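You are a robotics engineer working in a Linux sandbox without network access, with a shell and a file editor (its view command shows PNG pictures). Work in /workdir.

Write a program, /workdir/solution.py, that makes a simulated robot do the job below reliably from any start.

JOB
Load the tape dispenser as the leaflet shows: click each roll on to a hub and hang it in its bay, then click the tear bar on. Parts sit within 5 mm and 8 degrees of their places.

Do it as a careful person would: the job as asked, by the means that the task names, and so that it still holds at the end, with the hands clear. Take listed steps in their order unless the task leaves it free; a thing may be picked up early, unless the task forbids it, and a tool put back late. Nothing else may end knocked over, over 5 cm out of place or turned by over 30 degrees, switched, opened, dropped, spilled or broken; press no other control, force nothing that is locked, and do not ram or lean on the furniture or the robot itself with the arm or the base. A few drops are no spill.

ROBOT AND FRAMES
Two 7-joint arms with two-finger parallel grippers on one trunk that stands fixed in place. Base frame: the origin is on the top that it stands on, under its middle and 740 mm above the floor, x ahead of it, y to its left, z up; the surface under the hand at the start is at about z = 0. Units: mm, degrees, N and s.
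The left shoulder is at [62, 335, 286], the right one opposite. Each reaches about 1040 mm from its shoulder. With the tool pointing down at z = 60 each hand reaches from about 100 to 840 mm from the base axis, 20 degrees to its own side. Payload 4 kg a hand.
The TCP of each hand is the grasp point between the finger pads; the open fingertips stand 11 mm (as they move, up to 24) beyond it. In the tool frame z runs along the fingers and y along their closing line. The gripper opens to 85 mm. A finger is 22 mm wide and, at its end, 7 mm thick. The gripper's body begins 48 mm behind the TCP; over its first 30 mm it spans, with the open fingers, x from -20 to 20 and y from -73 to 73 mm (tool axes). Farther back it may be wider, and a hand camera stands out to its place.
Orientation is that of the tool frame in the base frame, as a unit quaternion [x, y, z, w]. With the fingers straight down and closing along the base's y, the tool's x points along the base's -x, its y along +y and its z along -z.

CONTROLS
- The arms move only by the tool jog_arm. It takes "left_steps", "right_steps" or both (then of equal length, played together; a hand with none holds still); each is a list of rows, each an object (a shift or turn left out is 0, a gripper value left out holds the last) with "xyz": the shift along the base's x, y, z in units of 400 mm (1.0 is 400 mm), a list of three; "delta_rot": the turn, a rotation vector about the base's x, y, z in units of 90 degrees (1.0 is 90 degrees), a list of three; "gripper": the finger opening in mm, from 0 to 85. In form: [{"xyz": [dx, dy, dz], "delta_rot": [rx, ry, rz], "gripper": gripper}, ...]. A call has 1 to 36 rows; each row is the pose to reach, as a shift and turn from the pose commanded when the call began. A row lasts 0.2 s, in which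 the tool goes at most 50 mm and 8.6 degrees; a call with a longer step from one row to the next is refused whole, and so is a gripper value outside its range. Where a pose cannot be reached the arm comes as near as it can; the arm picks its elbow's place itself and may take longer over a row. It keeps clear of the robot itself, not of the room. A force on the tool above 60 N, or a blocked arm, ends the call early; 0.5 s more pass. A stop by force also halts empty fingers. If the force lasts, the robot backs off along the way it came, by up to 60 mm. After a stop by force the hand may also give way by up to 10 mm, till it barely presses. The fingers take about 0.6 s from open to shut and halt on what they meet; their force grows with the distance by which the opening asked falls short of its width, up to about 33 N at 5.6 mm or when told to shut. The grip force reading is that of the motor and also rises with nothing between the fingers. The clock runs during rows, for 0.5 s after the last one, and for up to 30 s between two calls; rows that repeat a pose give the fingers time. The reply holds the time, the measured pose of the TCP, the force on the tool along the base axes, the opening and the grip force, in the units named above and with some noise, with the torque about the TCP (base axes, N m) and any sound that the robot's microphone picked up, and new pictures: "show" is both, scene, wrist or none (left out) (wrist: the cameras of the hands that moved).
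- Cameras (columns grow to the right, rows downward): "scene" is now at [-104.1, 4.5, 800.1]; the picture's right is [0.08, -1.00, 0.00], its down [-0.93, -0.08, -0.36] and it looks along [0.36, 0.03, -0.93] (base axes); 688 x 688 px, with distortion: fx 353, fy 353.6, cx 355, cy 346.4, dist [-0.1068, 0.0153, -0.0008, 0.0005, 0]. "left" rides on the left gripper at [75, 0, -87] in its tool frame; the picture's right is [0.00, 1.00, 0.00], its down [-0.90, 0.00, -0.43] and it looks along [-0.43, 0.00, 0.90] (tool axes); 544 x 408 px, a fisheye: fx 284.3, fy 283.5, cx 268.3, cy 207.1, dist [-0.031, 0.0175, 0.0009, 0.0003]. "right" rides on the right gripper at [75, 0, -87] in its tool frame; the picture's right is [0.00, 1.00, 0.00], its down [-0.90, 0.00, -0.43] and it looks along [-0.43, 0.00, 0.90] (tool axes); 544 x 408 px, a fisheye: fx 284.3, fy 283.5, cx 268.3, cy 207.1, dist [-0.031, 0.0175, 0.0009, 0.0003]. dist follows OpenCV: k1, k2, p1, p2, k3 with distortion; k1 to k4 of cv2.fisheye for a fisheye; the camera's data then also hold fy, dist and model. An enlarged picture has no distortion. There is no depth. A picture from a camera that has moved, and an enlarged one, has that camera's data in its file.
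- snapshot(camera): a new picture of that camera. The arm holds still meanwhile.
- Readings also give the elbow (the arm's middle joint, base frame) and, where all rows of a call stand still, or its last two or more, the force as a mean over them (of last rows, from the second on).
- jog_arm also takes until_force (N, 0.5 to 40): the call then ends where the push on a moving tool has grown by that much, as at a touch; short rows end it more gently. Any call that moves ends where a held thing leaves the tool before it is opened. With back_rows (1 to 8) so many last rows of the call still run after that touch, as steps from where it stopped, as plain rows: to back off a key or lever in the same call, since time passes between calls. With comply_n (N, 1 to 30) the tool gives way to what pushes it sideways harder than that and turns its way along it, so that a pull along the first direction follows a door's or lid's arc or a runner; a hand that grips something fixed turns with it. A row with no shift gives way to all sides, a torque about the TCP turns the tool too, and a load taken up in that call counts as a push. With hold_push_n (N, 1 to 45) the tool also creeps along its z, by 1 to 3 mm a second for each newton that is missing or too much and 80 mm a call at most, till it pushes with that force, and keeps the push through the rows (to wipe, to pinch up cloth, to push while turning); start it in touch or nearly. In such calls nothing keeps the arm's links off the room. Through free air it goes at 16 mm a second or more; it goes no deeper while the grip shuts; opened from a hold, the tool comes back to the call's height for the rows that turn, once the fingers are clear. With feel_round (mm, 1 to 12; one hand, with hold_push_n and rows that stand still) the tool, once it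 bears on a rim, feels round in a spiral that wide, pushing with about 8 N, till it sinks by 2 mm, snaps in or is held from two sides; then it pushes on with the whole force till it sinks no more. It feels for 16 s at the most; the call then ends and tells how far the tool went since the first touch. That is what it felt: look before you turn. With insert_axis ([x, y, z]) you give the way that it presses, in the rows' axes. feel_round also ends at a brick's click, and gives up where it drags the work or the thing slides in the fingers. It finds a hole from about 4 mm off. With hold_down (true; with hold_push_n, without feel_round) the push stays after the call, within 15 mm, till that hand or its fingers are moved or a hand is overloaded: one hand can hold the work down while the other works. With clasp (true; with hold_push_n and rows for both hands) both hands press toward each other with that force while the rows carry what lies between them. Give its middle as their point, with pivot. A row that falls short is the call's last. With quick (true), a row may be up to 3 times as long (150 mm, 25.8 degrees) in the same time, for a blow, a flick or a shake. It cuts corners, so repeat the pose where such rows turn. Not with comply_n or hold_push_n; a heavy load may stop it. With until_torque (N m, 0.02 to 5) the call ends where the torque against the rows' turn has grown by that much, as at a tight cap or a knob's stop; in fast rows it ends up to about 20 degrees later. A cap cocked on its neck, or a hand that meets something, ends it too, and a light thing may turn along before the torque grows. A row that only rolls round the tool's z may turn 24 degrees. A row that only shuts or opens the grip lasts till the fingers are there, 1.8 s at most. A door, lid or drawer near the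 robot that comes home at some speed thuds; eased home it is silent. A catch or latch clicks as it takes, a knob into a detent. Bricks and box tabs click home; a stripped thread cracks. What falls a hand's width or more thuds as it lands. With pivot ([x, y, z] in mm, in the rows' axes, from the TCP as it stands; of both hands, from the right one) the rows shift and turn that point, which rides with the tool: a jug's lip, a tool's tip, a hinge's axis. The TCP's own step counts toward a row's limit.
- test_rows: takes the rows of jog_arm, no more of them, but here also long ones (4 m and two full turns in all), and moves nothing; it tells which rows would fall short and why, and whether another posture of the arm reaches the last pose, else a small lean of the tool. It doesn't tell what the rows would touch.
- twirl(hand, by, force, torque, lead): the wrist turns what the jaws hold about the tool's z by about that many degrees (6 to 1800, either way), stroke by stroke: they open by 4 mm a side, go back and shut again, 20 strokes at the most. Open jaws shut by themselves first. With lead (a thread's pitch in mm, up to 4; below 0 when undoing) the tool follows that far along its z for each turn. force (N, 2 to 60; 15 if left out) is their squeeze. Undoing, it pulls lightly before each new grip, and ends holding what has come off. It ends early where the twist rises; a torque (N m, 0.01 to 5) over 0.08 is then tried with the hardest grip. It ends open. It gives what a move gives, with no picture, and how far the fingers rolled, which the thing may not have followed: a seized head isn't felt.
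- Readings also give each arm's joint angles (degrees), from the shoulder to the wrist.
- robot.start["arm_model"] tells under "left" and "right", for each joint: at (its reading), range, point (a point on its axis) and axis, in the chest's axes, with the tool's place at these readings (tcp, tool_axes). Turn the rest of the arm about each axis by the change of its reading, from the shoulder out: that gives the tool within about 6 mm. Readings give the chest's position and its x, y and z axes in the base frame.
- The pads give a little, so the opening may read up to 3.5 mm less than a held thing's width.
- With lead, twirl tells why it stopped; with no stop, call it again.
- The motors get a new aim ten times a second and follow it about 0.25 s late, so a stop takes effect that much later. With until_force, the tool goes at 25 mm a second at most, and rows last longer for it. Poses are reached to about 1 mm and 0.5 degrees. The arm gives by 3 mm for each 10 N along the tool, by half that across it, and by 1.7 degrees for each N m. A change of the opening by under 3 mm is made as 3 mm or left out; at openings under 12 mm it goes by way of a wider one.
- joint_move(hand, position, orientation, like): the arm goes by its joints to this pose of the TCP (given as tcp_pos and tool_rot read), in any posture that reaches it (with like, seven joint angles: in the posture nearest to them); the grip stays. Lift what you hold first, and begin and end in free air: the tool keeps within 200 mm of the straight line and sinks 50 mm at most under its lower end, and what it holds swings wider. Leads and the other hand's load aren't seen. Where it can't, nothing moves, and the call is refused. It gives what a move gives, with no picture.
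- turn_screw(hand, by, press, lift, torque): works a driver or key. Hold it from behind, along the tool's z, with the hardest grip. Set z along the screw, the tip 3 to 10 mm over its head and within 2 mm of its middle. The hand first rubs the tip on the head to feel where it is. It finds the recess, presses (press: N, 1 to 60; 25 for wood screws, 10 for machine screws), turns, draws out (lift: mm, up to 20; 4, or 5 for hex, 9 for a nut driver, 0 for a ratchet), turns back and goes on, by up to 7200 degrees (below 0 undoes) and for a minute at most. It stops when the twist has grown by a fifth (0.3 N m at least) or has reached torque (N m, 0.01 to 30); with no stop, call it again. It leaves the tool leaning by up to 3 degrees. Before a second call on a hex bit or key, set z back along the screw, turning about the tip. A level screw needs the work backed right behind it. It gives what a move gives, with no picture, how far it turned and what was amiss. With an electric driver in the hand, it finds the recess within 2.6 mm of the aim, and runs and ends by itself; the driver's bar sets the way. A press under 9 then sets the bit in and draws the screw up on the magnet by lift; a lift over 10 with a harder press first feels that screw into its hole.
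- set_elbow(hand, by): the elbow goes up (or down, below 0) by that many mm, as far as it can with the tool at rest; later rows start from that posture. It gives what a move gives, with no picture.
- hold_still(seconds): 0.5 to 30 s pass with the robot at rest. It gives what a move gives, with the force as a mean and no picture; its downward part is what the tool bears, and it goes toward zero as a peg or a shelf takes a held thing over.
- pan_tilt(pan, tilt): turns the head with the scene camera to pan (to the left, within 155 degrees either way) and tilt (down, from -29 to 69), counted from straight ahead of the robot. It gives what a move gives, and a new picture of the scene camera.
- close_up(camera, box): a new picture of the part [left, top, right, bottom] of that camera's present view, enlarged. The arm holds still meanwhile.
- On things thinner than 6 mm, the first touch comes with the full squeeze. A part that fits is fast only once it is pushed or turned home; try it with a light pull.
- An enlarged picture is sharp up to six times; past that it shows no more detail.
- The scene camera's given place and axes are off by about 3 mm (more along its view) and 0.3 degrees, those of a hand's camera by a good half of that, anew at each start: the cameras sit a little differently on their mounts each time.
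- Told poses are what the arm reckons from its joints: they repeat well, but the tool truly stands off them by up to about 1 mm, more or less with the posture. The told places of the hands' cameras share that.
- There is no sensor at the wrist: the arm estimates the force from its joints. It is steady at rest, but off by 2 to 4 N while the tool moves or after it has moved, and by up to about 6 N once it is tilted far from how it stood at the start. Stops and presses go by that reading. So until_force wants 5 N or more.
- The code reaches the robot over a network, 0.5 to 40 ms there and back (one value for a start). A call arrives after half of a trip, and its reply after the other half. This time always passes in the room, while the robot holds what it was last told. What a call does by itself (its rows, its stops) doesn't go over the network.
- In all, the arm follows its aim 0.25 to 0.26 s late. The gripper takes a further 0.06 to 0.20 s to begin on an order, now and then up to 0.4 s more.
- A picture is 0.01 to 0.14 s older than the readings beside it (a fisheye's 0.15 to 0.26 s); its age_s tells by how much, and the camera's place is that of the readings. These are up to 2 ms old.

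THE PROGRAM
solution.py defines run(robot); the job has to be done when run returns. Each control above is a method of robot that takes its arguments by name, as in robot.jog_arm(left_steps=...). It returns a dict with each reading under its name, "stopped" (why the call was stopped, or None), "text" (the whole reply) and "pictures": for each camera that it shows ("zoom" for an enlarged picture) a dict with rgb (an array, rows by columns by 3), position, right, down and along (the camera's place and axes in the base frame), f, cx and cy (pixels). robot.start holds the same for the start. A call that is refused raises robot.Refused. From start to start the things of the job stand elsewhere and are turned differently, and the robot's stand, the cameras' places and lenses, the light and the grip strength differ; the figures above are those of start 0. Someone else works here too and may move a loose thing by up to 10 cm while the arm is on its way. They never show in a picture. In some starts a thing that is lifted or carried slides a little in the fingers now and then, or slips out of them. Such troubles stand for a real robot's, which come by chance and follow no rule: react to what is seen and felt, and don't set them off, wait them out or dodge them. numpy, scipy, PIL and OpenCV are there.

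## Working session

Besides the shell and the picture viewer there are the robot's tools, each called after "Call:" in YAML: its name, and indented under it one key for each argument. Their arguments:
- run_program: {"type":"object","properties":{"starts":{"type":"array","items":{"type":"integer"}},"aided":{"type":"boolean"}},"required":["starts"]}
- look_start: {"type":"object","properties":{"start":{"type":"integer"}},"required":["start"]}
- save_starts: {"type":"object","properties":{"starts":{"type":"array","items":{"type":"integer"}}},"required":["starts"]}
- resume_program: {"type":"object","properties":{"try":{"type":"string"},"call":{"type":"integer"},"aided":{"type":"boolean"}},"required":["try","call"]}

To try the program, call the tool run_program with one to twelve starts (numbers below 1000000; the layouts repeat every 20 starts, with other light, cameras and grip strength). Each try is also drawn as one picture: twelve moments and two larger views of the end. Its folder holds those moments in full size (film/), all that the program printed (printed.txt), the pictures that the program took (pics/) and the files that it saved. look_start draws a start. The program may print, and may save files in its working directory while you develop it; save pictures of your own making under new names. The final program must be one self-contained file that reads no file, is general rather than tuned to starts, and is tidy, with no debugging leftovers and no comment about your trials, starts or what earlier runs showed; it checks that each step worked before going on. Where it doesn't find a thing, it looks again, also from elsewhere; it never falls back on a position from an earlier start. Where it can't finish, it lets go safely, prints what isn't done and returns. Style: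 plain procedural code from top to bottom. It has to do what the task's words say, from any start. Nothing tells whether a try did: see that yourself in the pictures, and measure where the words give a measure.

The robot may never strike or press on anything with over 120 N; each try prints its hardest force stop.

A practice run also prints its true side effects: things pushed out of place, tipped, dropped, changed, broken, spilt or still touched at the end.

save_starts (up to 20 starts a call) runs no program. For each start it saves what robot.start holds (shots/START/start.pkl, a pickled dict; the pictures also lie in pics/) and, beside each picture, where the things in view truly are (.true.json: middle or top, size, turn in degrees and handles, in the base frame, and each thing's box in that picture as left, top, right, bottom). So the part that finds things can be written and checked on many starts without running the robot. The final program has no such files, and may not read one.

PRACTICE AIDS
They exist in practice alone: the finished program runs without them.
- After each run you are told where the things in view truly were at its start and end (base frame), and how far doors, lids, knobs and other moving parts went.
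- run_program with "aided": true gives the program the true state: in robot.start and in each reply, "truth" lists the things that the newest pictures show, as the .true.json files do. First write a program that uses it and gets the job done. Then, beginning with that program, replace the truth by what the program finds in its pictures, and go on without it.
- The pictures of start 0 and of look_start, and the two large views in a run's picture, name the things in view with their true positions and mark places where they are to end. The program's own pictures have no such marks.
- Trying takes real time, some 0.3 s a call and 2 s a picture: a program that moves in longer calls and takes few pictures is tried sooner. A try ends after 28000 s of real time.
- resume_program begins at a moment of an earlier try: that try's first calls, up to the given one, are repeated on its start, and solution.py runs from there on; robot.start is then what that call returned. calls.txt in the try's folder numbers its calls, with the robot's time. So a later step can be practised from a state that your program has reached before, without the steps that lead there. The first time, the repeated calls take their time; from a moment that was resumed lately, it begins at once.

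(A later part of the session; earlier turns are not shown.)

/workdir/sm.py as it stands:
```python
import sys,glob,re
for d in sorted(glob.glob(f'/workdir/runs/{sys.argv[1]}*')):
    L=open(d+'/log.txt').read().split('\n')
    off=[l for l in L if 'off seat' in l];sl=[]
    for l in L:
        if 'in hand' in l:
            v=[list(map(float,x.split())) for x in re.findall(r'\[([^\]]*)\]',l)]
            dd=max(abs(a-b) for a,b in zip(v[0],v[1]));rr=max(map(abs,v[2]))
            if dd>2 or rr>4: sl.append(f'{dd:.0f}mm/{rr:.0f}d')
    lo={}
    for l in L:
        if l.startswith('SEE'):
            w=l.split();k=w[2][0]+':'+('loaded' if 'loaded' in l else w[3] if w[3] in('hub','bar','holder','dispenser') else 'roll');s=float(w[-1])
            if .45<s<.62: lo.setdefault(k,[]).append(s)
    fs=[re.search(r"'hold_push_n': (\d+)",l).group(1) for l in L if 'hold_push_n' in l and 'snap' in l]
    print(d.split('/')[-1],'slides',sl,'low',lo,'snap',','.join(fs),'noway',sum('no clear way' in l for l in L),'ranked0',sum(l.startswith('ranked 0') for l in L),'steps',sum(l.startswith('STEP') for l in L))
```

Call:
run_program:
  starts: [40,42,44,47,49,51,53,55,58,59]

```text
start 40: the program ran to its end; ended at 706 s after 538 calls; force stops 0; side effects: none; picture: runs/025_start40/film.png
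truly, at the start (base frame, mm): tape dispenser middle [420.0, 0.0, 27.0], turned 83.0 degrees; tape hub middle [389.0, 296.0, 19.0], turned 95.0 degrees; tape hub middle [304.0, -129.0, 19.0], turned -44.0 degrees; tape hub middle [395.0, 176.0, 19.0], turned -40.0 degrees; tape hub middle [167.0, -76.0, 19.0], turned -79.0 degrees; tape hub middle [213.0, -143.0, 19.0], turned 86.0 degrees; pink starry tape roll middle [283.0, -256.0, 10.0], turned 72.0 degrees; yellow starry tape roll middle [286.0, 285.0, 10.0], turned -83.0 degrees; green starry tape roll middle [197.0, 260.0, 10.0], turned 134.0 degrees; blue starry tape roll middle [428.0, -176.0, 10.0], turned 13.0 degrees; black starry tape roll middle [147.0, 109.0, 10.0], turned -72.0 degrees; copper tear bar middle [475.0, -253.0, 6.0], turned -166.0 degrees; letter e block middle [479.0, -352.0, 12.0], turned -92.0 degrees; tape leaflet middle [622.0, 34.0, 133.0], turned -90.0 degrees; letter r block middle [417.0, -352.0, 12.0], turned -90.0 degrees; figure one block middle [479.0, -415.0, 12.0], turned -100.0 degrees
truly, at the end (base frame, mm): tape dispenser middle [420.0, 0.0, 27.0], turned 83.0 degrees; tape hub middle [417.0, 86.0, 45.0], turned -7.0 degrees; tape hub middle [397.0, -81.0, 45.0], turned -7.0 degrees; tape hub middle [407.0, 2.0, 45.0], turned -7.0 degrees; tape hub middle [412.0, 44.0, 45.0], turned -7.0 degrees; tape hub middle [401.0, -41.0, 45.0], turned 173.0 degrees; pink starry tape roll middle [397.0, -80.0, 45.0], turned -7.0 degrees; yellow starry tape roll middle [401.0, -39.0, 45.0], turned -7.0 degrees; green starry tape roll middle [407.0, 3.0, 45.0], turned 173.0 degrees; blue starry tape roll middle [412.0, 45.0, 45.0], turned 173.0 degrees; black starry tape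 roll middle [417.0, 87.0, 45.0], turned -7.0 degrees; copper tear bar middle [460.0, -4.0, 40.0], turned -97.0 degrees; red tape gun middle [309.0, 551.0, 29.0], turned 10.0 degrees; letter j block middle [417.0, -415.0, 12.0], turned -90.0 degrees; letter r block middle [417.0, -352.0, 12.0], turned -90.0 degrees; letter n block middle [355.0, -415.0, 12.0], turned -88.0 degrees
truly, parts that move: brown carton right wall turns from 90 (shut) to 0 (open) degrees: 2 at the start, 2 to 2 on the way, 2 at the end; brown carton back wall turns from 90 (shut) to 0 (open) degrees: 178 at the start, 178 to 178 on the way, 178 at the end
The dispenser is loaded.

start 42: the program ran to its end; ended at 704 s after 532 calls; force stops 0; side effects: none; picture: runs/025_start42/film.png
truly, at the start (base frame, mm): tape dispenser middle [429.0, 122.0, 27.0], turned -84.0 degrees; tape hub middle [372.0, 290.0, 19.0], turned 175.0 degrees; tape hub middle [175.0, 7.0, 19.0], turned -75.0 degrees; tape hub middle [270.0, -134.0, 19.0], turned -106.0 degrees; tape hub middle [335.0, -46.0, 19.0], turned -103.0 degrees; tape hub middle [472.0, -201.0, 19.0], turned -147.0 degrees; pink starry tape roll middle [180.0, -134.0, 10.0], turned 179.0 degrees; yellow starry tape roll middle [155.0, 295.0, 10.0], turned -29.0 degrees; green starry tape roll middle [429.0, 401.0, 10.0], turned -88.0 degrees; blue starry tape roll middle [429.0, -67.0, 10.0], turned -150.0 degrees; black starry tape roll middle [300.0, 397.0, 10.0], turned -117.0 degrees; copper tear bar middle [460.0, -141.0, 6.0], turned 179.0 degrees; letter r block middle [417.0, -252.0, 12.0], turned -90.0 degrees; letter e block middle [479.0, -252.0, 12.0], turned -92.0 degrees; tape leaflet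 middle [619.0, 107.0, 133.0], turned -91.0 degrees; red line lock middle [355.0, -252.0, 10.0], turned -90.0 degrees
truly, at the end (base frame, mm): tape dispenser middle [429.0, 122.0, 27.0], turned -84.0 degrees; tape hub middle [442.0, 124.0, 45.0], turned 6.0 degrees; tape hub middle [438.0, 165.0, 45.0], turned 6.0 degrees; tape hub middle [447.0, 81.0, 45.0], turned 6.0 degrees; tape hub middle [434.0, 208.0, 45.0], turned 6.0 degrees; tape hub middle [452.0, 39.0, 45.0], turned -174.0 degrees; pink starry tape roll middle [434.0, 206.0, 45.0], turned 6.0 degrees; yellow starry tape roll middle [438.0, 164.0, 45.0], turned -174.0 degrees; green starry tape roll middle [443.0, 123.0, 45.0], turned 6.0 degrees; blue starry tape roll middle [448.0, 80.0, 45.0], turned 6.0 degrees; black starry tape roll middle [452.0, 38.0, 45.0], turned -174.0 degrees; copper tear bar middle [389.0, 118.0, 40.0], turned 96.0 degrees; red tape gun middle [309.0, 651.0, 29.0], turned 10.0 degrees; type leaflet middle [624.0, -470.0, 133.0], turned -90.0 degrees; letter j block middle [417.0, -315.0, 12.0], turned -90.0 degrees; letter n block middle [355.0, -315.0, 12.0], turned -88.0 degrees
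truly, parts that move: brown carton right wall turns from 90 (shut) to 0 (open) degrees: 2 at the start, 2 to 2 on the way, 2 at the end; brown carton right top flap turns from 90 (shut) to 0 (open) degrees: -0 at the start, -0 to -0 on the way, -0 at the end
The dispenser is loaded.

start 44: the program ran to its end; ended at 796 s after 567 calls; force stops 0; side effects: none; picture: runs/025_start44/film.png
truly, at the start (base frame, mm): tape dispenser middle [317.0, 12.0, 27.0], turned -95.0 degrees; tape hub middle [248.0, 232.0, 19.0], turned -117.0 degrees; tape hub middle [149.0, 246.0, 19.0], turned -103.0 degrees; tape hub middle [405.0, 260.0, 19.0], turned 147.0 degrees; tape hub middle [109.0, 169.0, 19.0], turned 9.0 degrees; tape hub middle [415.0, -138.0, 19.0], turned 178.0 degrees; pink starry tape roll middle [312.0, -174.0, 10.0], turned -80.0 degrees; yellow starry tape roll middle [319.0, 205.0, 10.0], turned -93.0 degrees; green starry tape roll middle [424.0, 27.0, 10.0], turned -31.0 degrees; blue starry tape roll middle [101.0, 16.0, 10.0], turned 179.0 degrees; black starry tape roll middle [288.0, 340.0, 10.0], turned 39.0 degrees; copper tear bar middle [309.0, -232.0, 6.0], turned -180.0 degrees; tape leaflet middle [578.0, 17.0, 133.0], turned -88.0 degrees; letter e block middle [429.0, -352.0, 12.0], turned -92.0 degrees; letter r block middle [367.0, -352.0, 12.0], turned -90.0 degrees; hub holder middle [215.0, 20.0, 8.0], turned -90.0 degrees
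truly, at the end (base frame, mm): tape dispenser middle [317.0, 12.0, 27.0], turned -95.0 degrees; tape hub middle [339.0, 94.0, 45.0], turned 175.0 degrees; tape hub middle [335.0, 53.0, 45.0], turned -5.0 degrees; tape hub middle [323.0, -72.0, 45.0], turned -6.0 degrees; tape hub middle [331.0, 11.0, 45.0], turned 175.0 degrees; tape hub middle [327.0, -31.0, 45.0], turned 175.0 degrees; pink starry tape roll middle [339.0, 93.0, 45.0], turned 175.0 degrees; yellow starry tape roll middle [334.0, 52.0, 45.0], turned -5.0 degrees; green starry tape roll middle [330.0, 10.0, 45.0], turned 175.0 degrees; blue starry tape roll middle [327.0, -32.0, 45.0], turned -5.0 degrees; black starry tape roll middle [323.0, -73.0, 45.0], turned 174.0 degrees; copper tear bar middle [277.0, 16.0, 40.0], turned 84.0 degrees; red tape gun middle [259.0, 551.0, 29.0], turned 10.0 degrees; figure one block middle [429.0, -415.0, 12.0], turned -100.0 degrees; letter e block middle [429.0, -352.0, 12.0], turned -92.0 degrees; letter j block middle [367.0, -415.0, 12.0], turned -90.0 degrees
truly, parts that move: brown carton back wall turns from 90 (shut) to 0 (open) degrees: 178 at the start, 178 to 178 on the way, 178 at the end; brown carton back top flap turns from 90 (shut) to 0 (open) degrees: 0 at the start, 0 to 0 on the way, 0 at the end; brown carton back bottom flap turns from 90 (shut) to 0 (open) degrees: 0 at the start, 0 to 0 on the way, 0 at the end
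Looking again, as the green is not where it was.
The dispenser is loaded.

start 47: the program ran to its end; ended at 715 s after 544 calls; force stops 0; side effects: none; picture: runs/025_start47/film.png
truly, at the start (base frame, mm): tape dispenser middle [395.0, 48.0, 27.0], turned -86.0 degrees; tape hub middle [191.0, 25.0, 19.0], turned -71.0 degrees; tape hub middle [437.0, 334.0, 19.0], turned 167.0 degrees; tape hub middle [145.0, 131.0, 19.0], turned 163.0 degrees; tape hub middle [273.0, -169.0, 19.0], turned -19.0 degrees; tape hub middle [355.0, -174.0, 19.0], turned 109.0 degrees; pink starry tape roll middle [450.0, -161.0, 10.0], turned 64.0 degrees; yellow starry tape roll middle [285.0, 234.0, 10.0], turned -174.0 degrees; green starry tape roll middle [206.0, 233.0, 10.0], turned -121.0 degrees; blue starry tape roll middle [126.0, -130.0, 10.0], turned -126.0 degrees; black starry tape roll middle [284.0, 382.0, 10.0], turned 85.0 degrees; copper tear bar middle [251.0, -233.0, 6.0], turned 4.0 degrees; tape leaflet middle [608.0, -80.0, 133.0], turned -88.0 degrees; letter r block middle [417.0, -352.0, 12.0], turned -90.0 degrees; letter e block middle [479.0, -352.0, 12.0], turned -92.0 degrees; red line lock middle [355.0, -352.0, 10.0], turned -90.0 degrees
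truly, at the end (base frame, mm): tape dispenser middle [395.0, 48.0, 27.0], turned -86.0 degrees; tape hub middle [409.0, 50.0, 45.0], turned -176.0 degrees; tape hub middle [414.0, -35.0, 45.0], turned 3.0 degrees; tape hub middle [411.0, 7.0, 45.0], turned 4.0 degrees; tape hub middle [403.0, 133.0, 45.0], turned 4.0 degrees; tape hub middle [406.0, 91.0, 45.0], turned 4.0 degrees; pink starry tape roll middle [403.0, 132.0, 45.0], turned 4.0 degrees; yellow starry tape roll middle [406.0, 90.0, 45.0], turned -176.0 degrees; green starry tape roll middle [409.0, 48.0, 45.0], turned -176.0 degrees; blue starry tape roll middle [411.0, 5.0, 45.0], turned -176.0 degrees; black starry tape roll middle [414.0, -37.0, 45.0], turned 3.0 degrees; copper tear bar middle [355.0, 46.0, 40.0], turned 94.0 degrees; red tape gun middle [309.0, 551.0, 29.0], turned 10.0 degrees; letter j block middle [417.0, -415.0, 12.0], turned -90.0 degrees; letter r block middle [417.0, -352.0, 12.0], turned -90.0 degrees; letter n block middle [355.0, -415.0, 12.0], turned -88.0 degrees
truly, parts that move: brown carton back wall turns from 90 (shut) to 0 (open) degrees: 178 at the start, 178 to 178 on the way, 178 at the end; brown carton back bottom flap turns from 90 (shut) to 0 (open) degrees: 0 at the start, 0 to 0 on the way, 0 at the end; brown carton right top flap turns from 90 (shut) to 0 (open) degrees: -0 at the start, -0 to -0 on the way, -0 at the end
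The dispenser is loaded.

start 49: the program ran to its end; ended at 784 s after 569 calls; force stops 0; side effects: none; picture: runs/025_start49/film.png
truly, at the start (base frame, mm): tape dispenser middle [379.0, 118.0, 27.0], turned -101.0 degrees; tape hub middle [137.0, 423.0, 19.0], turned 121.0 degrees; tape hub middle [269.0, 268.0, 18.0], turned -73.0 degrees; tape hub middle [210.0, -141.0, 19.0], turned -174.0 degrees; tape hub middle [238.0, 398.0, 19.0], turned 106.0 degrees; tape hub middle [416.0, -134.0, 19.0], turned -89.0 degrees; pink starry tape roll middle [312.0, -139.0, 10.0], turned -18.0 degrees; yellow starry tape roll middle [324.0, 478.0, 10.0], turned 101.0 degrees; green starry tape roll middle [97.0, 210.0, 10.0], turned 10.0 degrees; blue starry tape roll middle [119.0, -16.0, 10.0], turned 149.0 degrees; black starry tape roll middle [113.0, 81.0, 10.0], turned 69.0 degrees; copper tear bar middle [313.0, -48.0, 6.0], turned -3.0 degrees; figure one block middle [429.0, -265.0, 12.0], turned -100.0 degrees; type leaflet middle [574.0, -420.0, 133.0], turned -90.0 degrees; letter e block middle [429.0, -202.0, 12.0], turned -92.0 degrees; letter j block middle [367.0, -265.0, 12.0], turned -90.0 degrees
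truly, at the end (base frame, mm): tape dispenser middle [379.0, 118.0, 27.0], turned -101.0 degrees; tape hub middle [392.0, 116.0, 45.0], turned 169.0 degrees; tape hub middle [409.0, 199.0, 45.0], turned -11.0 degrees; tape hub middle [385.0, 74.0, 45.0], turned 169.0 degrees; tape hub middle [400.0, 156.0, 45.0], turned -11.0 degrees; tape hub middle [376.0, 33.0, 45.0], turned 169.0 degrees; pink starry tape roll middle [409.0, 198.0, 45.0], turned 169.0 degrees; yellow starry tape roll middle [400.0, 155.0, 45.0], turned 169.0 degrees; green starry tape roll middle [392.0, 115.0, 45.0], turned 169.0 degrees; blue starry tape roll middle [385.0, 73.0, 45.0], turned 169.0 degrees; black starry tape roll middle [376.0, 32.0, 45.0], turned 169.0 degrees; copper tear bar middle [339.0, 125.0, 40.0], turned 79.0 degrees; type leaflet middle [574.0, -420.0, 133.0], turned -90.0 degrees; red tape gun middle [259.0, 701.0, 29.0], turned 10.0 degrees; iron type frame middle [325.0, -420.0, 9.0], turned -90.0 degrees; figure one block middle [429.0, -265.0, 12.0], turned -100.0 degrees
Looking again, as the green slipped out of the fingers.
The dispenser is loaded.

start 51: the program ran to its end; ended at 1114 s after 764 calls; force stops 0; side effects: none; picture: runs/025_start51/film.png
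truly, at the start (base frame, mm): tape dispenser middle [385.0, 197.0, 27.0], turned -88.0 degrees; tape hub middle [220.0, 483.0, 19.0], turned 11.0 degrees; tape hub middle [168.0, 422.0, 18.0], turned -6.0 degrees; tape hub middle [110.0, 152.0, 19.0], turned 137.0 degrees; tape hub middle [125.0, 27.0, 19.0], turned -90.0 degrees; tape hub middle [211.0, 48.0, 19.0], turned -150.0 degrees; pink starry tape roll middle [286.0, 151.0, 10.0], turned -169.0 degrees; yellow starry tape roll middle [315.0, 460.0, 10.0], turned -121.0 degrees; green starry tape roll middle [78.0, 440.0, 10.0], turned -156.0 degrees; blue starry tape roll middle [245.0, -39.0, 10.0], turned -134.0 degrees; black starry tape roll middle [402.0, 471.0, 10.0], turned 107.0 degrees; copper tear bar middle [319.0, 32.0, 6.0], turned 7.0 degrees; tape leaflet middle [565.0, 193.0, 133.0], turned -87.0 degrees; letter r block middle [367.0, -102.0, 12.0], turned -90.0 degrees; letter e block middle [429.0, -102.0, 12.0], turned -92.0 degrees; red line lock middle [305.0, -102.0, 10.0], turned -90.0 degrees
truly, at the end (base frame, mm): tape dispenser middle [385.0, 197.0, 27.0], turned -88.0 degrees; tape hub middle [397.0, 281.0, 45.0], turned 2.0 degrees; tape hub middle [402.0, 113.0, 45.0], turned -178.0 degrees; tape hub middle [399.0, 197.0, 45.0], turned -178.0 degrees; tape hub middle [400.0, 156.0, 45.0], turned 2.0 degrees; tape hub middle [399.0, 239.0, 45.0], turned 2.0 degrees; pink starry tape roll middle [397.0, 280.0, 45.0], turned 2.0 degrees; yellow starry tape roll middle [399.0, 237.0, 45.0], turned 2.0 degrees; green starry tape roll middle [399.0, 196.0, 45.0], turned -178.0 degrees; blue starry tape roll middle [400.0, 155.0, 45.0], turned 2.0 degrees; black starry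 tape roll middle [402.0, 112.0, 45.0], turned 4.0 degrees; copper tear bar middle [345.0, 195.0, 40.0], turned 92.0 degrees; type leaflet middle [574.0, -320.0, 133.0], turned -90.0 degrees; iron type frame middle [325.0, -320.0, 9.0], turned -90.0 degrees; red tape gun middle [259.0, 801.0, 29.0], turned 10.0 degrees; figure one block middle [429.0, -165.0, 12.0], turned -100.0 degrees
Looking again, as no hand can get there.
Looking again, as no hand can get there.
Looking again, as the hub slipped out of the fingers.
Looking again, as the pink loaded slipped out of the fingers.
Looking again, as the fingers missed the hub.
Looking again, as the hub had to be laid down.
Looking again, as the hub had to be laid down.
The dispenser is loaded.

start 53: the program ran to its end; ended at 730 s after 548 calls; force stops 0; side effects: none; picture: runs/025_start53/film.png
truly, at the start (base frame, mm): tape dispenser middle [388.0, 89.0, 27.0], turned -90.0 degrees; tape hub middle [198.0, 284.0, 19.0], turned -53.0 degrees; tape hub middle [297.0, 102.0, 19.0], turned 72.0 degrees; tape hub middle [208.0, -158.0, 19.0], turned 136.0 degrees; tape hub middle [92.0, 72.0, 19.0], turned 141.0 degrees; tape hub middle [139.0, -93.0, 19.0], turned 53.0 degrees; pink starry tape roll middle [377.0, -127.0, 10.0], turned 26.0 degrees; yellow starry tape roll middle [80.0, 222.0, 10.0], turned 63.0 degrees; green starry tape roll middle [336.0, 251.0, 10.0], turned -14.0 degrees; blue starry tape roll middle [298.0, -96.0, 10.0], turned -83.0 degrees; black starry tape roll middle [257.0, 397.0, 10.0], turned -80.0 degrees; copper tear bar middle [357.0, -231.0, 6.0], turned -20.0 degrees; tape leaflet middle [577.0, 52.0, 133.0], turned -90.0 degrees; letter e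 block middle [429.0, -302.0, 12.0], turned -92.0 degrees; hub holder middle [215.0, 70.0, 8.0], turned -90.0 degrees; letter r block middle [367.0, -302.0, 12.0], turned -90.0 degrees
truly, at the end (base frame, mm): tape dispenser middle [388.0, 89.0, 27.0], turned -90.0 degrees; tape hub middle [402.0, 90.0, 45.0], turned 0.0 degrees; tape hub middle [402.0, 131.0, 45.0], turned 180.0 degrees; tape hub middle [402.0, 47.0, 45.0], turned 0.0 degrees; tape hub middle [401.0, 5.0, 45.0], turned 0.0 degrees; tape hub middle [401.0, 174.0, 45.0], turned -180.0 degrees; pink starry tape roll middle [402.0, 173.0, 45.0], turned 0.0 degrees; yellow starry tape roll middle [402.0, 130.0, 45.0], turned -179.0 degrees; green starry tape roll middle [402.0, 89.0, 45.0], turned 0.0 degrees; blue starry tape roll middle [402.0, 46.0, 45.0], turned -180.0 degrees; black starry tape roll middle [401.0, 4.0, 45.0], turned 180.0 degrees; copper tear bar middle [348.0, 89.0, 40.0], turned 90.0 degrees; red tape gun middle [259.0, 601.0, 29.0], turned 10.0 degrees; type leaflet middle [574.0, -520.0, 133.0], turned -90.0 degrees; figure one block middle [429.0, -365.0, 12.0], turned -100.0 degrees; letter j block middle [367.0, -365.0, 12.0], turned -90.0 degrees
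truly, parts that move: brown carton back wall turns from 90 (shut) to 0 (open) degrees: 178 at the start, 178 to 178 on the way, 178 at the end; brown carton back top flap turns from 90 (shut) to 0 (open) degrees: 0 at the start, 0 to 0 on the way, 0 at the end
The dispenser is loaded.

start 55: the program ran to its end; ended at 863 s after 636 calls; force stops 0; side effects: none; picture: runs/025_start55/film.png
truly, at the start (base frame, mm): tape dispenser middle [445.0, 13.0, 27.0], turned -84.0 degrees; tape hub middle [298.0, 96.0, 26.0], turned 78.0 degrees; tape hub middle [132.0, -149.0, 19.0], turned -62.0 degrees; tape hub middle [255.0, -191.0, 19.0], turned 140.0 degrees; tape hub middle [332.0, -86.0, 19.0], turned -171.0 degrees; tape hub middle [196.0, 30.0, 19.0], turned 132.0 degrees; pink starry tape roll middle [337.0, -255.0, 10.0], turned 46.0 degrees; yellow starry tape roll middle [72.0, 188.0, 10.0], turned 13.0 degrees; green starry tape roll middle [357.0, 306.0, 10.0], turned 131.0 degrees; blue starry tape roll middle [414.0, -159.0, 10.0], turned -58.0 degrees; black starry tape roll middle [379.0, 203.0, 10.0], turned -103.0 degrees; copper tear bar middle [118.0, 28.0, 6.0], turned 108.0 degrees; letter r block middle [417.0, -352.0, 12.0], turned -90.0 degrees; letter j block middle [417.0, -415.0, 12.0], turned -90.0 degrees; red line lock middle [355.0, -352.0, 10.0], turned -90.0 degrees; letter n block middle [355.0, -415.0, 12.0], turned -88.0 degrees
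truly, at the end (base frame, mm): tape dispenser middle [445.0, 13.0, 27.0], turned -84.0 degrees; tape hub middle [449.0, 99.0, 45.0], turned 6.0 degrees; tape hub middle [468.0, -69.0, 45.0], turned 6.0 degrees; tape hub middle [463.0, -27.0, 45.0], turned 6.0 degrees; tape hub middle [454.0, 57.0, 45.0], turned 6.0 degrees; tape hub middle [459.0, 15.0, 45.0], turned -174.0 degrees; pink starry tape roll middle [449.0, 98.0, 45.0], turned 6.0 degrees; yellow starry tape roll middle [454.0, 55.0, 45.0], turned -174.0 degrees; green starry tape roll middle [459.0, 14.0, 45.0], turned 6.0 degrees; blue starry tape roll middle [463.0, -28.0, 45.0], turned 6.0 degrees; black starry tape roll middle [468.0, -70.0, 45.0], turned 6.0 degrees; copper tear bar middle [405.0, 9.0, 40.0], turned -84.0 degrees; red tape gun middle [309.0, 551.0, 29.0], turned 10.0 degrees; letter j block middle [417.0, -415.0, 12.0], turned -90.0 degrees; letter r block middle [417.0, -352.0, 12.0], turned -90.0 degrees; letter n block middle [355.0, -415.0, 12.0], turned -88.0 degrees
truly, parts that move: brown carton right wall turns from 90 (shut) to 0 (open) degrees: 2 at the start, 2 to 2 on the way, 2 at the end; brown carton right bottom flap turns from 90 (shut) to 0 (open) degrees: -0 at the start, -0 to -0 on the way, -0 at the end; brown carton back wall turns from 90 (shut) to 0 (open) degrees: 178 at the start, 178 to 178 on the way, 178 at the end; brown carton back bottom flap turns from 90 (shut) to 0 (open) degrees: 0 at the start, 0 to 0 on the way, 0 at the end
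Looking again, as the black loaded won't go into its seat.
Looking again, as the black loaded won't go into its seat.
Looking again, as the black loaded had to be laid down.
The dispenser is loaded.

start 58: the program ran to its end; ended at 751 s after 567 calls; force stops 0; side effects: none; picture: runs/025_start58/film.png
truly, at the start (base frame, mm): tape dispenser middle [370.0, 65.0, 27.0], turned -95.0 degrees; tape hub middle [399.0, 393.0, 19.0], turned -129.0 degrees; tape hub middle [131.0, 95.0, 19.0], turned 18.0 degrees; tape hub middle [210.0, 256.0, 19.0], turned -153.0 degrees; tape hub middle [283.0, -130.0, 19.0], turned 66.0 degrees; tape hub middle [196.0, -148.0, 19.0], turned -79.0 degrees; pink starry tape roll middle [174.0, -37.0, 10.0], turned -82.0 degrees; yellow starry tape roll middle [126.0, 210.0, 10.0], turned 178.0 degrees; green starry tape roll middle [429.0, 230.0, 10.0], turned 98.0 degrees; blue starry tape roll middle [455.0, -104.0, 10.0], turned -117.0 degrees; black starry tape roll middle [318.0, 313.0, 10.0], turned -107.0 degrees; copper tear bar middle [355.0, -175.0, 6.0], turned 0.0 degrees; tape leaflet middle [623.0, 30.0, 133.0], turned -90.0 degrees; letter r block middle [417.0, -302.0, 12.0], turned -90.0 degrees; letter e block middle [479.0, -302.0, 12.0], turned -92.0 degrees; hub holder middle [265.0, 70.0, 8.0], turned -90.0 degrees
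truly, at the end (base frame, mm): tape dispenser middle [370.0, 65.0, 27.0], turned -95.0 degrees; tape hub middle [378.0, -20.0, 45.0], turned -4.0 degrees; tape hub middle [381.0, 22.0, 45.0], turned -4.0 degrees; tape hub middle [390.0, 148.0, 45.0], turned -5.0 degrees; tape hub middle [387.0, 106.0, 45.0], turned 175.0 degrees; tape hub middle [384.0, 64.0, 45.0], turned -4.0 degrees; pink starry tape roll middle [390.0, 146.0, 45.0], turned 175.0 degrees; yellow starry tape roll middle [387.0, 105.0, 45.0], turned 175.0 degrees; green starry tape roll middle [384.0, 63.0, 45.0], turned 176.0 degrees; blue starry tape roll middle [381.0, 21.0, 45.0], turned 176.0 degrees; black starry tape roll middle [378.0, -21.0, 45.0], turned 176.0 degrees; copper tear bar middle [330.0, 68.0, 40.0], turned -95.0 degrees; red tape gun middle [309.0, 601.0, 29.0], turned 10.0 degrees; letter j block middle [417.0, -365.0, 12.0], turned -90.0 degrees; letter n block middle [355.0, -365.0, 12.0], turned -88.0 degrees; figure one block middle [479.0, -365.0, 12.0], turned -100.0 degrees
truly, parts that move: brown carton back wall turns from 90 (shut) to 0 (open) degrees: 178 at the start, 178 to 178 on the way, 178 at the end; brown carton right top flap turns from 90 (shut) to 0 (open) degrees: -0 at the start, -0 to -0 on the way, -0 at the end
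Looking again, as the pink is not where it was.
The dispenser is loaded.

start 59: the program ran to its end; ended at 712 s after 542 calls; force stops 0; side effects: none; picture: runs/025_start59/film.png
truly, at the start (base frame, mm): tape dispenser middle [422.0, -19.0, 27.0], turned -96.0 degrees; tape hub middle [230.0, 363.0, 19.0], turned -63.0 degrees; tape hub middle [450.0, 250.0, 19.0], turned 121.0 degrees; tape hub middle [181.0, 29.0, 19.0], turned -127.0 degrees; tape hub middle [189.0, 219.0, 19.0], turned -32.0 degrees; tape hub middle [309.0, -286.0, 19.0], turned 124.0 degrees; pink starry tape roll middle [413.0, -229.0, 10.0], turned -139.0 degrees; yellow starry tape roll middle [127.0, 128.0, 10.0], turned -36.0 degrees; green starry tape roll middle [376.0, 267.0, 10.0], turned -7.0 degrees; blue starry tape roll middle [163.0, -74.0, 10.0], turned 145.0 degrees; black starry tape roll middle [354.0, 175.0, 10.0], turned -74.0 degrees; copper tear bar middle [160.0, -213.0, 6.0], turned -15.0 degrees; letter e block middle [479.0, -352.0, 12.0], turned -92.0 degrees; letter r block middle [417.0, -352.0, 12.0], turned -90.0 degrees; red line lock middle [355.0, -352.0, 10.0], turned -90.0 degrees; figure one block middle [479.0, -415.0, 12.0], turned -100.0 degrees
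truly, at the end (base frame, mm): tape dispenser middle [422.0, -19.0, 27.0], turned -96.0 degrees; tape hub middle [427.0, -104.0, 45.0], turned -6.0 degrees; tape hub middle [432.0, -62.0, 45.0], turned -6.0 degrees; tape hub middle [445.0, 64.0, 45.0], turned 174.0 degrees; tape hub middle [441.0, 22.0, 45.0], turned -6.0 degrees; tape hub middle [436.0, -20.0, 45.0], turned -6.0 degrees; pink starry tape roll middle [445.0, 62.0, 45.0], turned -6.0 degrees; yellow starry tape roll middle [441.0, 21.0, 45.0], turned 172.0 degrees; green starry tape roll middle [436.0, -21.0, 45.0], turned 174.0 degrees; blue starry tape roll middle [432.0, -63.0, 45.0], turned 174.0 degrees; black starry tape roll middle [427.0, -105.0, 45.0], turned -6.0 degrees; copper tear bar middle [383.0, -15.0, 40.0], turned 84.0 degrees; red tape gun middle [309.0, 551.0, 29.0], turned 10.0 degrees; letter j block middle [417.0, -415.0, 12.0], turned -90.0 degrees; letter r block middle [417.0, -352.0, 12.0], turned -90.0 degrees; letter n block middle [355.0, -415.0, 12.0], turned -88.0 degrees
truly, parts that move: brown carton right wall turns from 90 (shut) to 0 (open) degrees: 2 at the start, 2 to 2 on the way, 2 at the end; brown carton back wall turns from 90 (shut) to 0 (open) degrees: 178 at the start, 178 to 178 on the way, 178 at the end; brown carton back bottom flap turns from 90 (shut) to 0 (open) degrees: 0 at the start, 0 to 0 on the way, 0 at the end
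The dispenser is loaded.
```

```bash
cd /workdir && python3 sm.py 025 && grep -n "SETBACK\|^STEP" runs/025_start51/log.txt | head -40 && grep -n "SETBACK" runs/025_start55/log.txt
```

```text
025_start40 slides [] low {} snap 26,18,26,18,26,26 noway 0 ranked0 0 steps 38
025_start42 slides [] low {} snap 18,18,18,18,18,26 noway 1 ranked0 0 steps 38
025_start44 slides [] low {} snap 26,26,18,18,26,26 noway 1 ranked0 0 steps 39
025_start47 slides [] low {} snap 26,18,26,18,18,26 noway 0 ranked0 0 steps 38
025_start49 slides [] low {'c:hub': [0.59, 0.58, 0.57, 0.59]} snap 26,18,18,26,26,18 noway 2 ranked0 0 steps 40
025_start51 slides ['3mm/10d'] low {} snap 18,26,26,26,18,26 noway 0 ranked0 2 steps 48
025_start53 slides [] low {'c:hub': [0.59]} snap 26,18,18,18,26,26 noway 2 ranked0 0 steps 38
025_start55 slides [] low {} snap 26,26,18,18,18,18 noway 2 ranked0 0 steps 42
025_start58 slides [] low {'l:dispenser': [0.61]} snap 26,18,18,26,26,26 noway 0 ranked0 0 steps 39
025_start59 slides ['2mm/3d'] low {} snap 18,18,18,26,18,18 noway 0 ranked0 0 steps 38
40:STEP pink held None
57:STEP pink held hub
59:SETBACK 77.8 no hand can get there
95:STEP pink held hub
97:SETBACK 91.9 no hand can get there
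131:STEP pink held hub
137:SETBACK 161.0 the hub slipped out of the fingers
176:STEP pink held None
191:STEP pink held hub
206:STEP pink held None
223:STEP pink held pink
239:STEP pink held None
251:STEP pink held None
265:SETBACK 291.7 the pink loaded slipped out of the fingers
294:STEP pink held None
309:STEP pink held pink loaded
326:STEP yellow held None
343:STEP yellow held hub
358:STEP yellow held None
375:STEP yellow held yellow
390:STEP yellow held None
405:STEP yellow held None
422:STEP yellow held yellow loaded
439:STEP green held None
457:STEP green held hub
472:STEP green held None
492:STEP green held green
508:STEP green held None
525:STEP green held None
541:STEP green held green loaded
566:STEP blue held None
583:STEP blue held hub
600:STEP blue held None
617:STEP blue held blue
634:STEP blue held None
649:STEP blue held None
667:STEP blue held blue loaded
684:STEP black held None
697:SETBACK 783.5 the fingers missed the hub
729:STEP black held None
615:SETBACK 635.0 the black loaded won't go into its seat
673:SETBACK 689.3 the black loaded won't go into its seat
702:SETBACK 721.8 the black loaded had to be laid down
```

```bash
cd /workdir && sed -n '22,60p;131,138p;251,266p' runs/025_start51/log.txt | cut -c1-230
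```

```text
SEE 19 confirm hub [191.2 408.6  20.5] tilt 63.2 toward 90 yaw 2.2 share 0.28
SEE 21 confirm green [ 76.8 441.2  11. ] tilt 0.3 toward -42 yaw 0.0 share 0.89
SEE 22 confirm hub [166.5 423.5  19.1] tilt 27.9 toward -180 yaw 3.3 share 0.75
SEE 23 confirm hub [217.9 484.3  18.9] tilt 0.6 toward 15 yaw -0.0 share 0.69
SURVEY [0. 0. 0.] 
   dispenser [381.8 189.7   0.8] tilt 0.4 toward 115 yaw -88.4 
   holder [212.4 263.3   0.4] tilt 0.2 toward 87 yaw 90.0 
   bar [316.2  25.6   5.7] tilt 0.2 toward 8 yaw 6.5 
   pink [282.9 144.6   9.6] tilt 0.3 toward 78 yaw -0.0 
   yellow [311.8 452.2   9.6] tilt 0.3 toward 49 yaw -0.0 
   blue [243.1 -45.6   9.6] tilt 0.3 toward 67 yaw -0.0 
   black [398.6 462.8   9.7] tilt 0.5 toward 63 yaw -0.0 
   hub [122.8  20.7  18.5] tilt 0.3 toward 108 yaw 0.0 
   hub [208.9  41.9  18.5] tilt 0.4 toward 123 yaw -0.0 
   hub [107.9 145.8  18.5] tilt 0.4 toward 140 yaw -0.0 
   green [ 76.  440.7   9.6] tilt 0.3 toward -42 yaw 0.0 
   hub [166.  422.9  17.7] tilt 27.9 toward -180 yaw 3.3 
   hub [217.8 484.2  18.5] tilt 0.6 toward 15 yaw -0.0
STEP pink held None
onward {'left': [29.3, 22.7, 23.5, 22.1, 21.6, 24.5, 23.9, 37.9, 26.4, inf, inf, inf, inf], 'right': [21.6, 20.5, 19.7, 22.2, 21.1, 24.9, 23.5, 38.0, 26.2, inf, inf, inf, inf]}
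ranked 52 [(49.5, 'left', 192), (51.0, 'left', 193), (52.1, 'right', 214)] [  -5.   25.   23.  138.    1.   45. -155.]
    63.8 joint l [171.5, 423.7, 99.1] [1.8, 27.3, -1.5] F [2.1, 1.3, -0.3] g 85.2 j [-3, 25, 26, 138, 0, 45, -153] like [-5, 25, 23, 138, 1, 45, -155]   
    65.0 jog_a l [171.6, 423.8, 99.1] [1.8, 27.3, -1.5] F [1.9, 1.3, -0.2] g 43.2   
SEE 24 locate hub [168.2 422.7  17.9] tilt 27.9 toward -180 yaw 3.3 share 0.73
SEE 25 locate holder [214.7 270.3   0.1] tilt 0.0 toward -135 yaw 89.9 share 1.0
    69.9 jog_a l [172.6, 423.3, 65.0] [2.3, 26.9, -1.3] F [0.0, -0.3, -0.8] g 43.2   
SEE 26 locate hub [168.  422.4  17.7] tilt 28.1 toward -180 yaw 3.3 share 0.9
    72.0 jog_a l [173.4, 422.8, 38.6] [2.3, 26.9, -1.3] F [0.8, -1.1, 0.8] g 43.2 {'until_force': 8}  
    73.2 jog_a l [174.3, 423.3, 38.9] [1.6, 26.6, -1.9] F [1.0, -0.9, 0.6] g 43.2   
    74.3 jog_a l [173.1, 423.8, 38.8] [1.8, 27.3, -1.5] F [1.3, -1.3, 0.8] g 43.2   
    75.2 jog_a l [173.2, 423.8, 38.8] [1.8, 27.3, -1.5] F [1.8, -0.7, 0.8] g 28.9   
    76.5 jog_a l [172.7, 423.6, 50.7] [1.8, 27.3, -1.5] F [1.6, -0.2, -0.5] g 28.9   
    77.8 jog_a l [172.7, 423.8, 98.4] [1.8, 27.3, -1.5] F [-0.2, -1.1, -1.5] g 28.9   
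SEE 27 held hub [168.3 423.2  73.7] tilt 37.7 toward 180 yaw 3.6 share 0.74
   in hand [-5.08 -0.68 21.2 ] -> [-7.44  0.17 23.97] [ 0.32 -9.71  0.55]
STEP pink held hub
ranked 0 [] 
SETBACK 77.8 no hand can get there
    79.4 jog_a l [173.2, 423.4, 114.9] [1.6, 27.5, -1.5] F [0.0, -0.3, 0.1] g 28.9   
STEP pink held hub
ranked 333 [(35.3, 'left', 20), (35.6, 'left', 20), (36.0, 'left', 20)] [  8.  55. -39.  89.  -6.  60. 116.]
    155.1 joint l [438.6, 466.6, 428.4] [123.6, 3.9, 9.0] F [-0.4, 0.1, -0.1] g 28.9 j [-31, 19, -11, 62, -2, 107, 76] like [-30, 19, -10, 62, -3, 107, 77]   
    156.7 joint l [473.6, 213.3, 428.9] [76.9, 20.2, 12.0] F [0.8, 0.9, 0.9] g 28.9 j [-10, 29, -27, 53, -8, 112, 88] like [-10, 29, -27, 53, -8, 112, 88]   
    160.1 joint l [340.9, -29.1, 100.9] [29.9, 40.2, -0.1] F [1.9, 0.5, 0.4] g 28.9 j [7, 55, -40, 89, -5, 60, 115] like [8, 55, -39, 89, -6, 60, 116]   
    161.0 jog_a l [339.5, -29.7, 50.6] [30.0, 39.9, 0.2] F [1.4, 1.1, 0.7] g 0.0  stopped in row 4 (left hand): the held thing left the tool; the commanded pose is now the measured one stopped in row 4 (left hand): the held thing 
SETBACK 161.0 the hub slipped out of the fingers
    162.9 jog_a l [340.1, -29.7, 115.0] [30.1, 39.7, 0.0] F [1.6, 0.0, -1.4] g 0.0   
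STEP pink held None
onward {'left': [17.8, 17.3, 16.7, 13.8, 11.6, 10.8, 8.7, 9.1, 7.2, 10.4, 9.0, 12.5, 12.1, 18.6, 19.7], 'right': [15.5, 15.0, 14.3, 11.4, 13.9, 8.8, 11.4, 8.2, 10.9, inf, inf, inf, inf, inf, inf]}
ranked 126 [(30.0, 'right', 8), (30.1, 'right', 32), (30.7, 'right', 8)] [ 37.  43. -25. 108. -54.  25. -65.]
    277.2 joint r [126.3, 179.7, 106.2] [-109.6, 1.1, -30.5] F [1.3, -0.8, 0.3] g 34.8 j [44, 48, -35, 93, -7, 45, 7] like [44, 48, -35, 93, -7, 45, 7]   
    281.5 joint r [219.4, 193.1, 104.7] [120.1, -39.8, 0.3] F [2.3, -1.1, -0.4] g 34.8 j [37, 43, -24, 107, -54, 25, -65] like [37, 43, -25, 108, -54, 25, -65]   
    282.6 jog_a r [219.4, 193.1, 104.8] [120.0, -39.7, 0.1] F [2.4, -0.9, -0.5] g 62.8   
SEE 102 locate pink loaded [214.5 201.4  27.8] tilt 0.1 toward -41 yaw -0.0 share 0.97
    284.2 jog_a r [219.9, 192.0, 70.6] [119.6, -40.3, 0.1] F [2.8, -0.1, 0.1] g 62.8   
SEE 103 locate pink loaded [214.7 201.3  27.7] tilt 0.1 toward -37 yaw -0.0 share 1.0
    286.3 jog_a r [219.5, 193.4, 44.3] [120.2, -40.3, 0.1] F [0.8, -0.3, -0.1] g 62.8 {'until_force': 8}  
    287.4 jog_a r [219.8, 192.5, 45.4] [120.1, -39.8, 0.2] F [0.4, 0.4, -0.5] g 62.8   
    289.1 jog_a r [219.9, 192.5, 45.6] [120.1, -39.8, 0.2] F [0.5, 0.4, -0.4] g 48.8   
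    290.4 jog_a r [219.7, 192.4, 56.9] [120.1, -39.8, 0.2] F [1.0, -0.2, 0.2] g 48.8   
    291.7 jog_a r [219.0, 192.7, 105.0] [120.2, -39.8, -0.0] F [2.3, 0.1, 0.2] g 22.8  stopped in row 4 (right hand): the held thing left the tool; the commanded pose is now the measured one stopped in row 4 (right hand): the held
SETBACK 291.7 the pink loaded slipped out of the fingers
    298.7 joint r [404.7, -389.9, 368.7] [-130.1, 0.3, -0.0] F [1.5, 1.0, -0.4] g 0.0 j [-12, 5, -2, 90, 0, 85, 60] like [-10, 5, 0, 90, 0, 85, 60]   
```

```bash
cd /workdir && sed -n '555,616p' runs/025_start55/log.txt | cut -c1-200
```

```text
    570.1 jog_a l [265.1, 20.4, 61.2] [-0.3, 0.0, 0.0] F [-0.9, -1.4, 2.5] g 35.7 {'until_force': 6} stopped in row 9 (left hand): the force on the tool changed by as much as was asked; the commanded 
   bears at [-0.13  0.16 -0.73]
    571.9 jog_a l [265.9, 19.9, 60.4] [-0.5, -0.2, -0.1] F [-2.5, 0.5, 18.5] g 32.5 {'hold_push_n': 18}  heard: snap
    572.8 jog_a l [265.5, 21.2, 68.9] [-0.5, -0.1, -0.1] F [-0.9, -0.4, 0.1] g 34.8  stopped in row 3 (left hand): the held thing left the tool; the commanded pose is now the measured one stopped in r
    574.1 jog_a l [265.1, 20.8, 106.4] [0.1, -0.2, -0.2] F [-0.4, 1.6, -0.4] g 34.8   
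SEE 113 locate black loaded [266.   20.3  27.9] tilt 0.2 toward 34 yaw -60.0 share 0.93
STEP black held None
onward {'left': [inf, inf, inf, 29.2, 26.6, 17.8, 15.1, 14.4, 11.8, 15.4, 12.9, 17.2, 14.8, 20.4, 18.8], 'right': [24.1, 23.4, 20.1, 18.2, 19.2, 14.8, 16.4, 11.4, 13.6, 12.7, 15.0, 15.0, 17.3, 19.1, 2
ranked 175 [(37.5, 'right', 60), (37.6, 'right', 36), (37.7, 'right', 20)] [  6.  43. -23. 123. -60.  40. -28.]
    577.4 joint l [433.0, 367.1, 215.3] [90.6, -9.7, 4.6] F [-1.9, 0.1, -0.2] g 34.8 j [-18, 21, -26, 103, 20, 66, 72] like [-17, 20, -25, 103, 19, 66, 73]   
    579.9 joint l [261.9, 616.0, 367.7] [175.1, 0.3, -0.0] F [-1.1, 0.1, 0.2] g 34.8 j [-53, 5, 2, 90, 0, 85, 60] like [-55, 5, 0, 90, 0, 85, 60]   
    585.1 joint r [271.8, 9.8, 103.4] [119.7, -49.9, 0.4] F [0.2, -0.4, -1.4] g 59.2 j [6, 43, -22, 123, -61, 40, -28] like [6, 43, -23, 123, -60, 40, -28]   
    586.4 jog_a r [271.8, 9.9, 103.4] [119.7, -49.9, 0.5] F [0.5, -0.3, -1.0] g 63.2   
SEE 114 locate black loaded [266.4  20.1  27.7] tilt 0.0 toward 126 yaw -60.0 share 0.92
    587.9 jog_a r [272.4, 10.5, 69.8] [119.7, -49.9, 0.5] F [-2.3, 0.0, 0.8] g 63.2   
SEE 115 locate black loaded [266.2  20.3  27.6] tilt 0.1 toward 109 yaw -60.0 share 0.92
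    590.0 jog_a r [271.9, 10.0, 43.2] [120.6, -50.1, -0.6] F [-0.4, -1.1, -0.6] g 63.2 {'until_force': 8}  
    591.2 jog_a r [272.3, 9.7, 43.0] [119.5, -49.9, 0.2] F [-1.5, -1.4, -1.1] g 63.2   
    592.6 jog_a r [272.0, 9.5, 43.0] [119.4, -50.0, 0.3] F [-1.3, -1.3, -1.1] g 48.4   
    593.9 jog_a r [272.2, 10.0, 54.7] [119.4, -49.9, 0.4] F [-2.9, -0.6, -2.8] g 48.4   
    595.3 jog_a r [272.1, 9.8, 103.1] [119.5, -50.0, 0.3] F [-2.4, -0.1, -2.4] g 48.4   
SEE 116 held black loaded [265.8  20.8  87. ] tilt 2.7 toward 119 yaw -60.0 share 0.84
   in hand [ 3.93 -0.39 19.3 ] -> [ 4.12 -0.01 20.07] [-0.02  2.63  0.03]
STEP black held black loaded
ranked 15 [(19.7, 'right', 38), (20.3, 'right', 37), (20.4, 'right', 38)] [-27.  43. -52. 114.  -8.  22.  94.]
    598.1 joint r [315.3, -22.4, 200.8] [-177.4, -21.8, -40.1] F [-2.0, 0.0, -1.5] g 48.4 j [-5, 28, -30, 116, -42, 50, 2] like [-5, 29, -31, 116, -41, 50, 2]   
    601.2 joint r [382.8, -53.5, 201.0] [-138.8, 20.5, -34.8] F [-3.3, -0.3, -2.7] g 48.4 j [-18, 31, -44, 113, -28, 43, 48] like [-19, 31, -44, 113, -27, 43, 47]   
    604.2 joint r [467.1, -86.0, 140.4] [-76.7, 36.5, 12.1] F [-1.6, -0.6, -0.5] g 48.4 j [-28, 44, -54, 114, -4, 22, 91] like [-27, 43, -52, 114, -8, 22, 94]   
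    605.8 jog_a r [480.0, -139.2, 141.8] [-76.6, 37.0, 11.8] F [-1.4, 0.5, -2.2] g 48.4   
SEE 117 locate dispenser [444.5  12.9   0.8] tilt 0.1 toward 169 yaw -83.8 share 0.72
    607.6 jog_a r [467.6, -86.1, 108.1] [-76.7, 36.4, 12.2] F [-0.6, -1.6, -0.3] g 48.4   
SEE 118 held black loaded [468.1 -70.6  95.6] tilt 89.7 toward -84 yaw -175.5 share 0.79
   in hand [ 4.12 -0.01 20.07] -> [ 4.64 -0.   19.37] [-0.05 -0.04  0.07]
    608.9 jog_a r [467.9, -84.5, 94.6] [-76.7, 36.4, 12.2] F [-1.5, 0.0, 0.4] g 48.4   
    610.0 jog_a r [468.1, -85.5, 95.5] [-76.1, 36.9, 12.3] F [-1.5, 0.7, -0.9] g 48.4   
    612.1 jog_a r [467.5, -86.4, 89.5] [-76.3, 36.9, 12.3] F [-1.0, -0.2, 1.1] g 48.4 {'until_force': 6} stopped in row 8 (right hand): the force on the tool changed by as much as was asked; the comma
    613.3 jog_a r [467.4, -86.4, 89.5] [-76.3, 36.9, 12.3] F [-1.2, -0.1, 1.5] g 48.4 {'until_force': 6} stopped in row 4 (right hand): the force on the tool changed by as much as was asked; the comma
   bears at [-0.3  -0.85 31.48]
    614.7 jog_a r [468.1, -84.8, 107.0] [-76.5, 36.9, 11.8] F [-1.0, 0.0, -3.0] g 48.4   
    616.4 jog_a r [480.0, -138.9, 140.3] [-77.1, 36.7, 11.8] F [-1.5, 0.7, -1.2] g 48.4   
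SEE 119 locate dispenser [444.6  12.9   0.7] tilt 0.1 toward 176 yaw -83.8 share 0.73
    618.2 jog_a r [467.5, -85.5, 106.3] [-76.1, 36.3, 12.5] F [-1.1, -1.2, -0.9] g 48.4   
SEE 120 held black loaded [467.9 -69.9  93.6] tilt 89.7 toward -84 yaw -175.4 share 0.83
   in hand [ 4.64 -0.   19.37] -> [ 4.58 -0.1  19.54] [-0.01 -0.01  0.01]
    619.5 jog_a r [468.0, -85.5, 95.4] [-76.5, 36.9, 11.9] F [-1.5, -0.3, -0.7] g 48.4   
    621.7 jog_a r [467.7, -85.5, 89.4] [-76.5, 36.9, 11.9] F [-0.5, -0.5, 0.1] g 48.4 {'until_force': 6} stopped in row 8 (right hand): the force on the tool changed by as much as was asked; the comma
    623.0 jog_a r [467.7, -85.7, 89.4] [-76.5, 36.9, 11.7] F [-0.3, -0.7, 0.3] g 48.4 {'until_force': 6} stopped in row 4 (right hand): the force on the tool changed by as much as was asked; the comma
   bears at [-0.12 -0.02 31.28]
    624.4 jog_a r [468.3, -85.6, 107.3] [-76.6, 36.8, 12.5] F [-0.5, -1.1, -3.0] g 48.4   
    626.1 jog_a r [480.3, -138.4, 140.3] [-76.5, 36.8, 12.0] F [-1.9, 0.0, -1.5] g 48.4   
SEE 121 locate dispenser [444.2  12.7   0.6] tilt 0.1 toward 173 yaw -83.8 share 0.74
    628.0 jog_a r [467.8, -85.7, 106.3] [-76.2, 36.7, 12.4] F [-1.5, -1.7, -1.3] g 48.4   
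SEE 122 held black loaded [468.5 -70.   94.2] tilt 90.1 toward -84 yaw -172.8 share 0.8
   in hand [ 4.58 -0.1  19.54] -> [ 4.83  0.22 19.19] [ 0.11  0.06 -0.15]
    629.2 jog_a r [467.1, -85.7, 94.9] [-76.8, 36.1, 12.4] F [-1.8, -0.5, 0.0] g 48.4   
    630.4 jog_a r [467.1, -85.8, 94.7] [-77.1, 36.7, 11.8] F [-1.9, 0.1, -1.2] g 48.4   
    632.4 jog_a r [467.4, -86.0, 89.7] [-77.1, 36.8, 11.8] F [-1.3, -0.1, 0.6] g 48.4 {'until_force': 6} stopped in row 7 (right hand): the force on the tool changed by as much as was asked; the comma
    633.6 jog_a r [467.3, -86.1, 89.7] [-76.8, 36.8, 12.1] F [-0.9, -0.6, 0.5] g 48.4 {'until_force': 6} stopped in row 4 (right hand): the force on the tool changed by as much as was asked; the comma
   bears at [ 0.08 -0.31 32.14]
    635.0 jog_a r [467.0, -85.9, 106.4] [-76.4, 36.8, 12.1] F [-0.4, -1.4, -3.0] g 48.4   
SETBACK 635.0 the black loaded won't go into its seat
    637.6 joint r [525.5, -150.7, 236.1] [-84.6, 28.2, 4.0] F [-1.3, 0.0, -2.6] g 48.4 j [-25, 34, -46, 92, -4, 54, 83] like [-25, 34, -46, 93, -4, 54, 82]   
```

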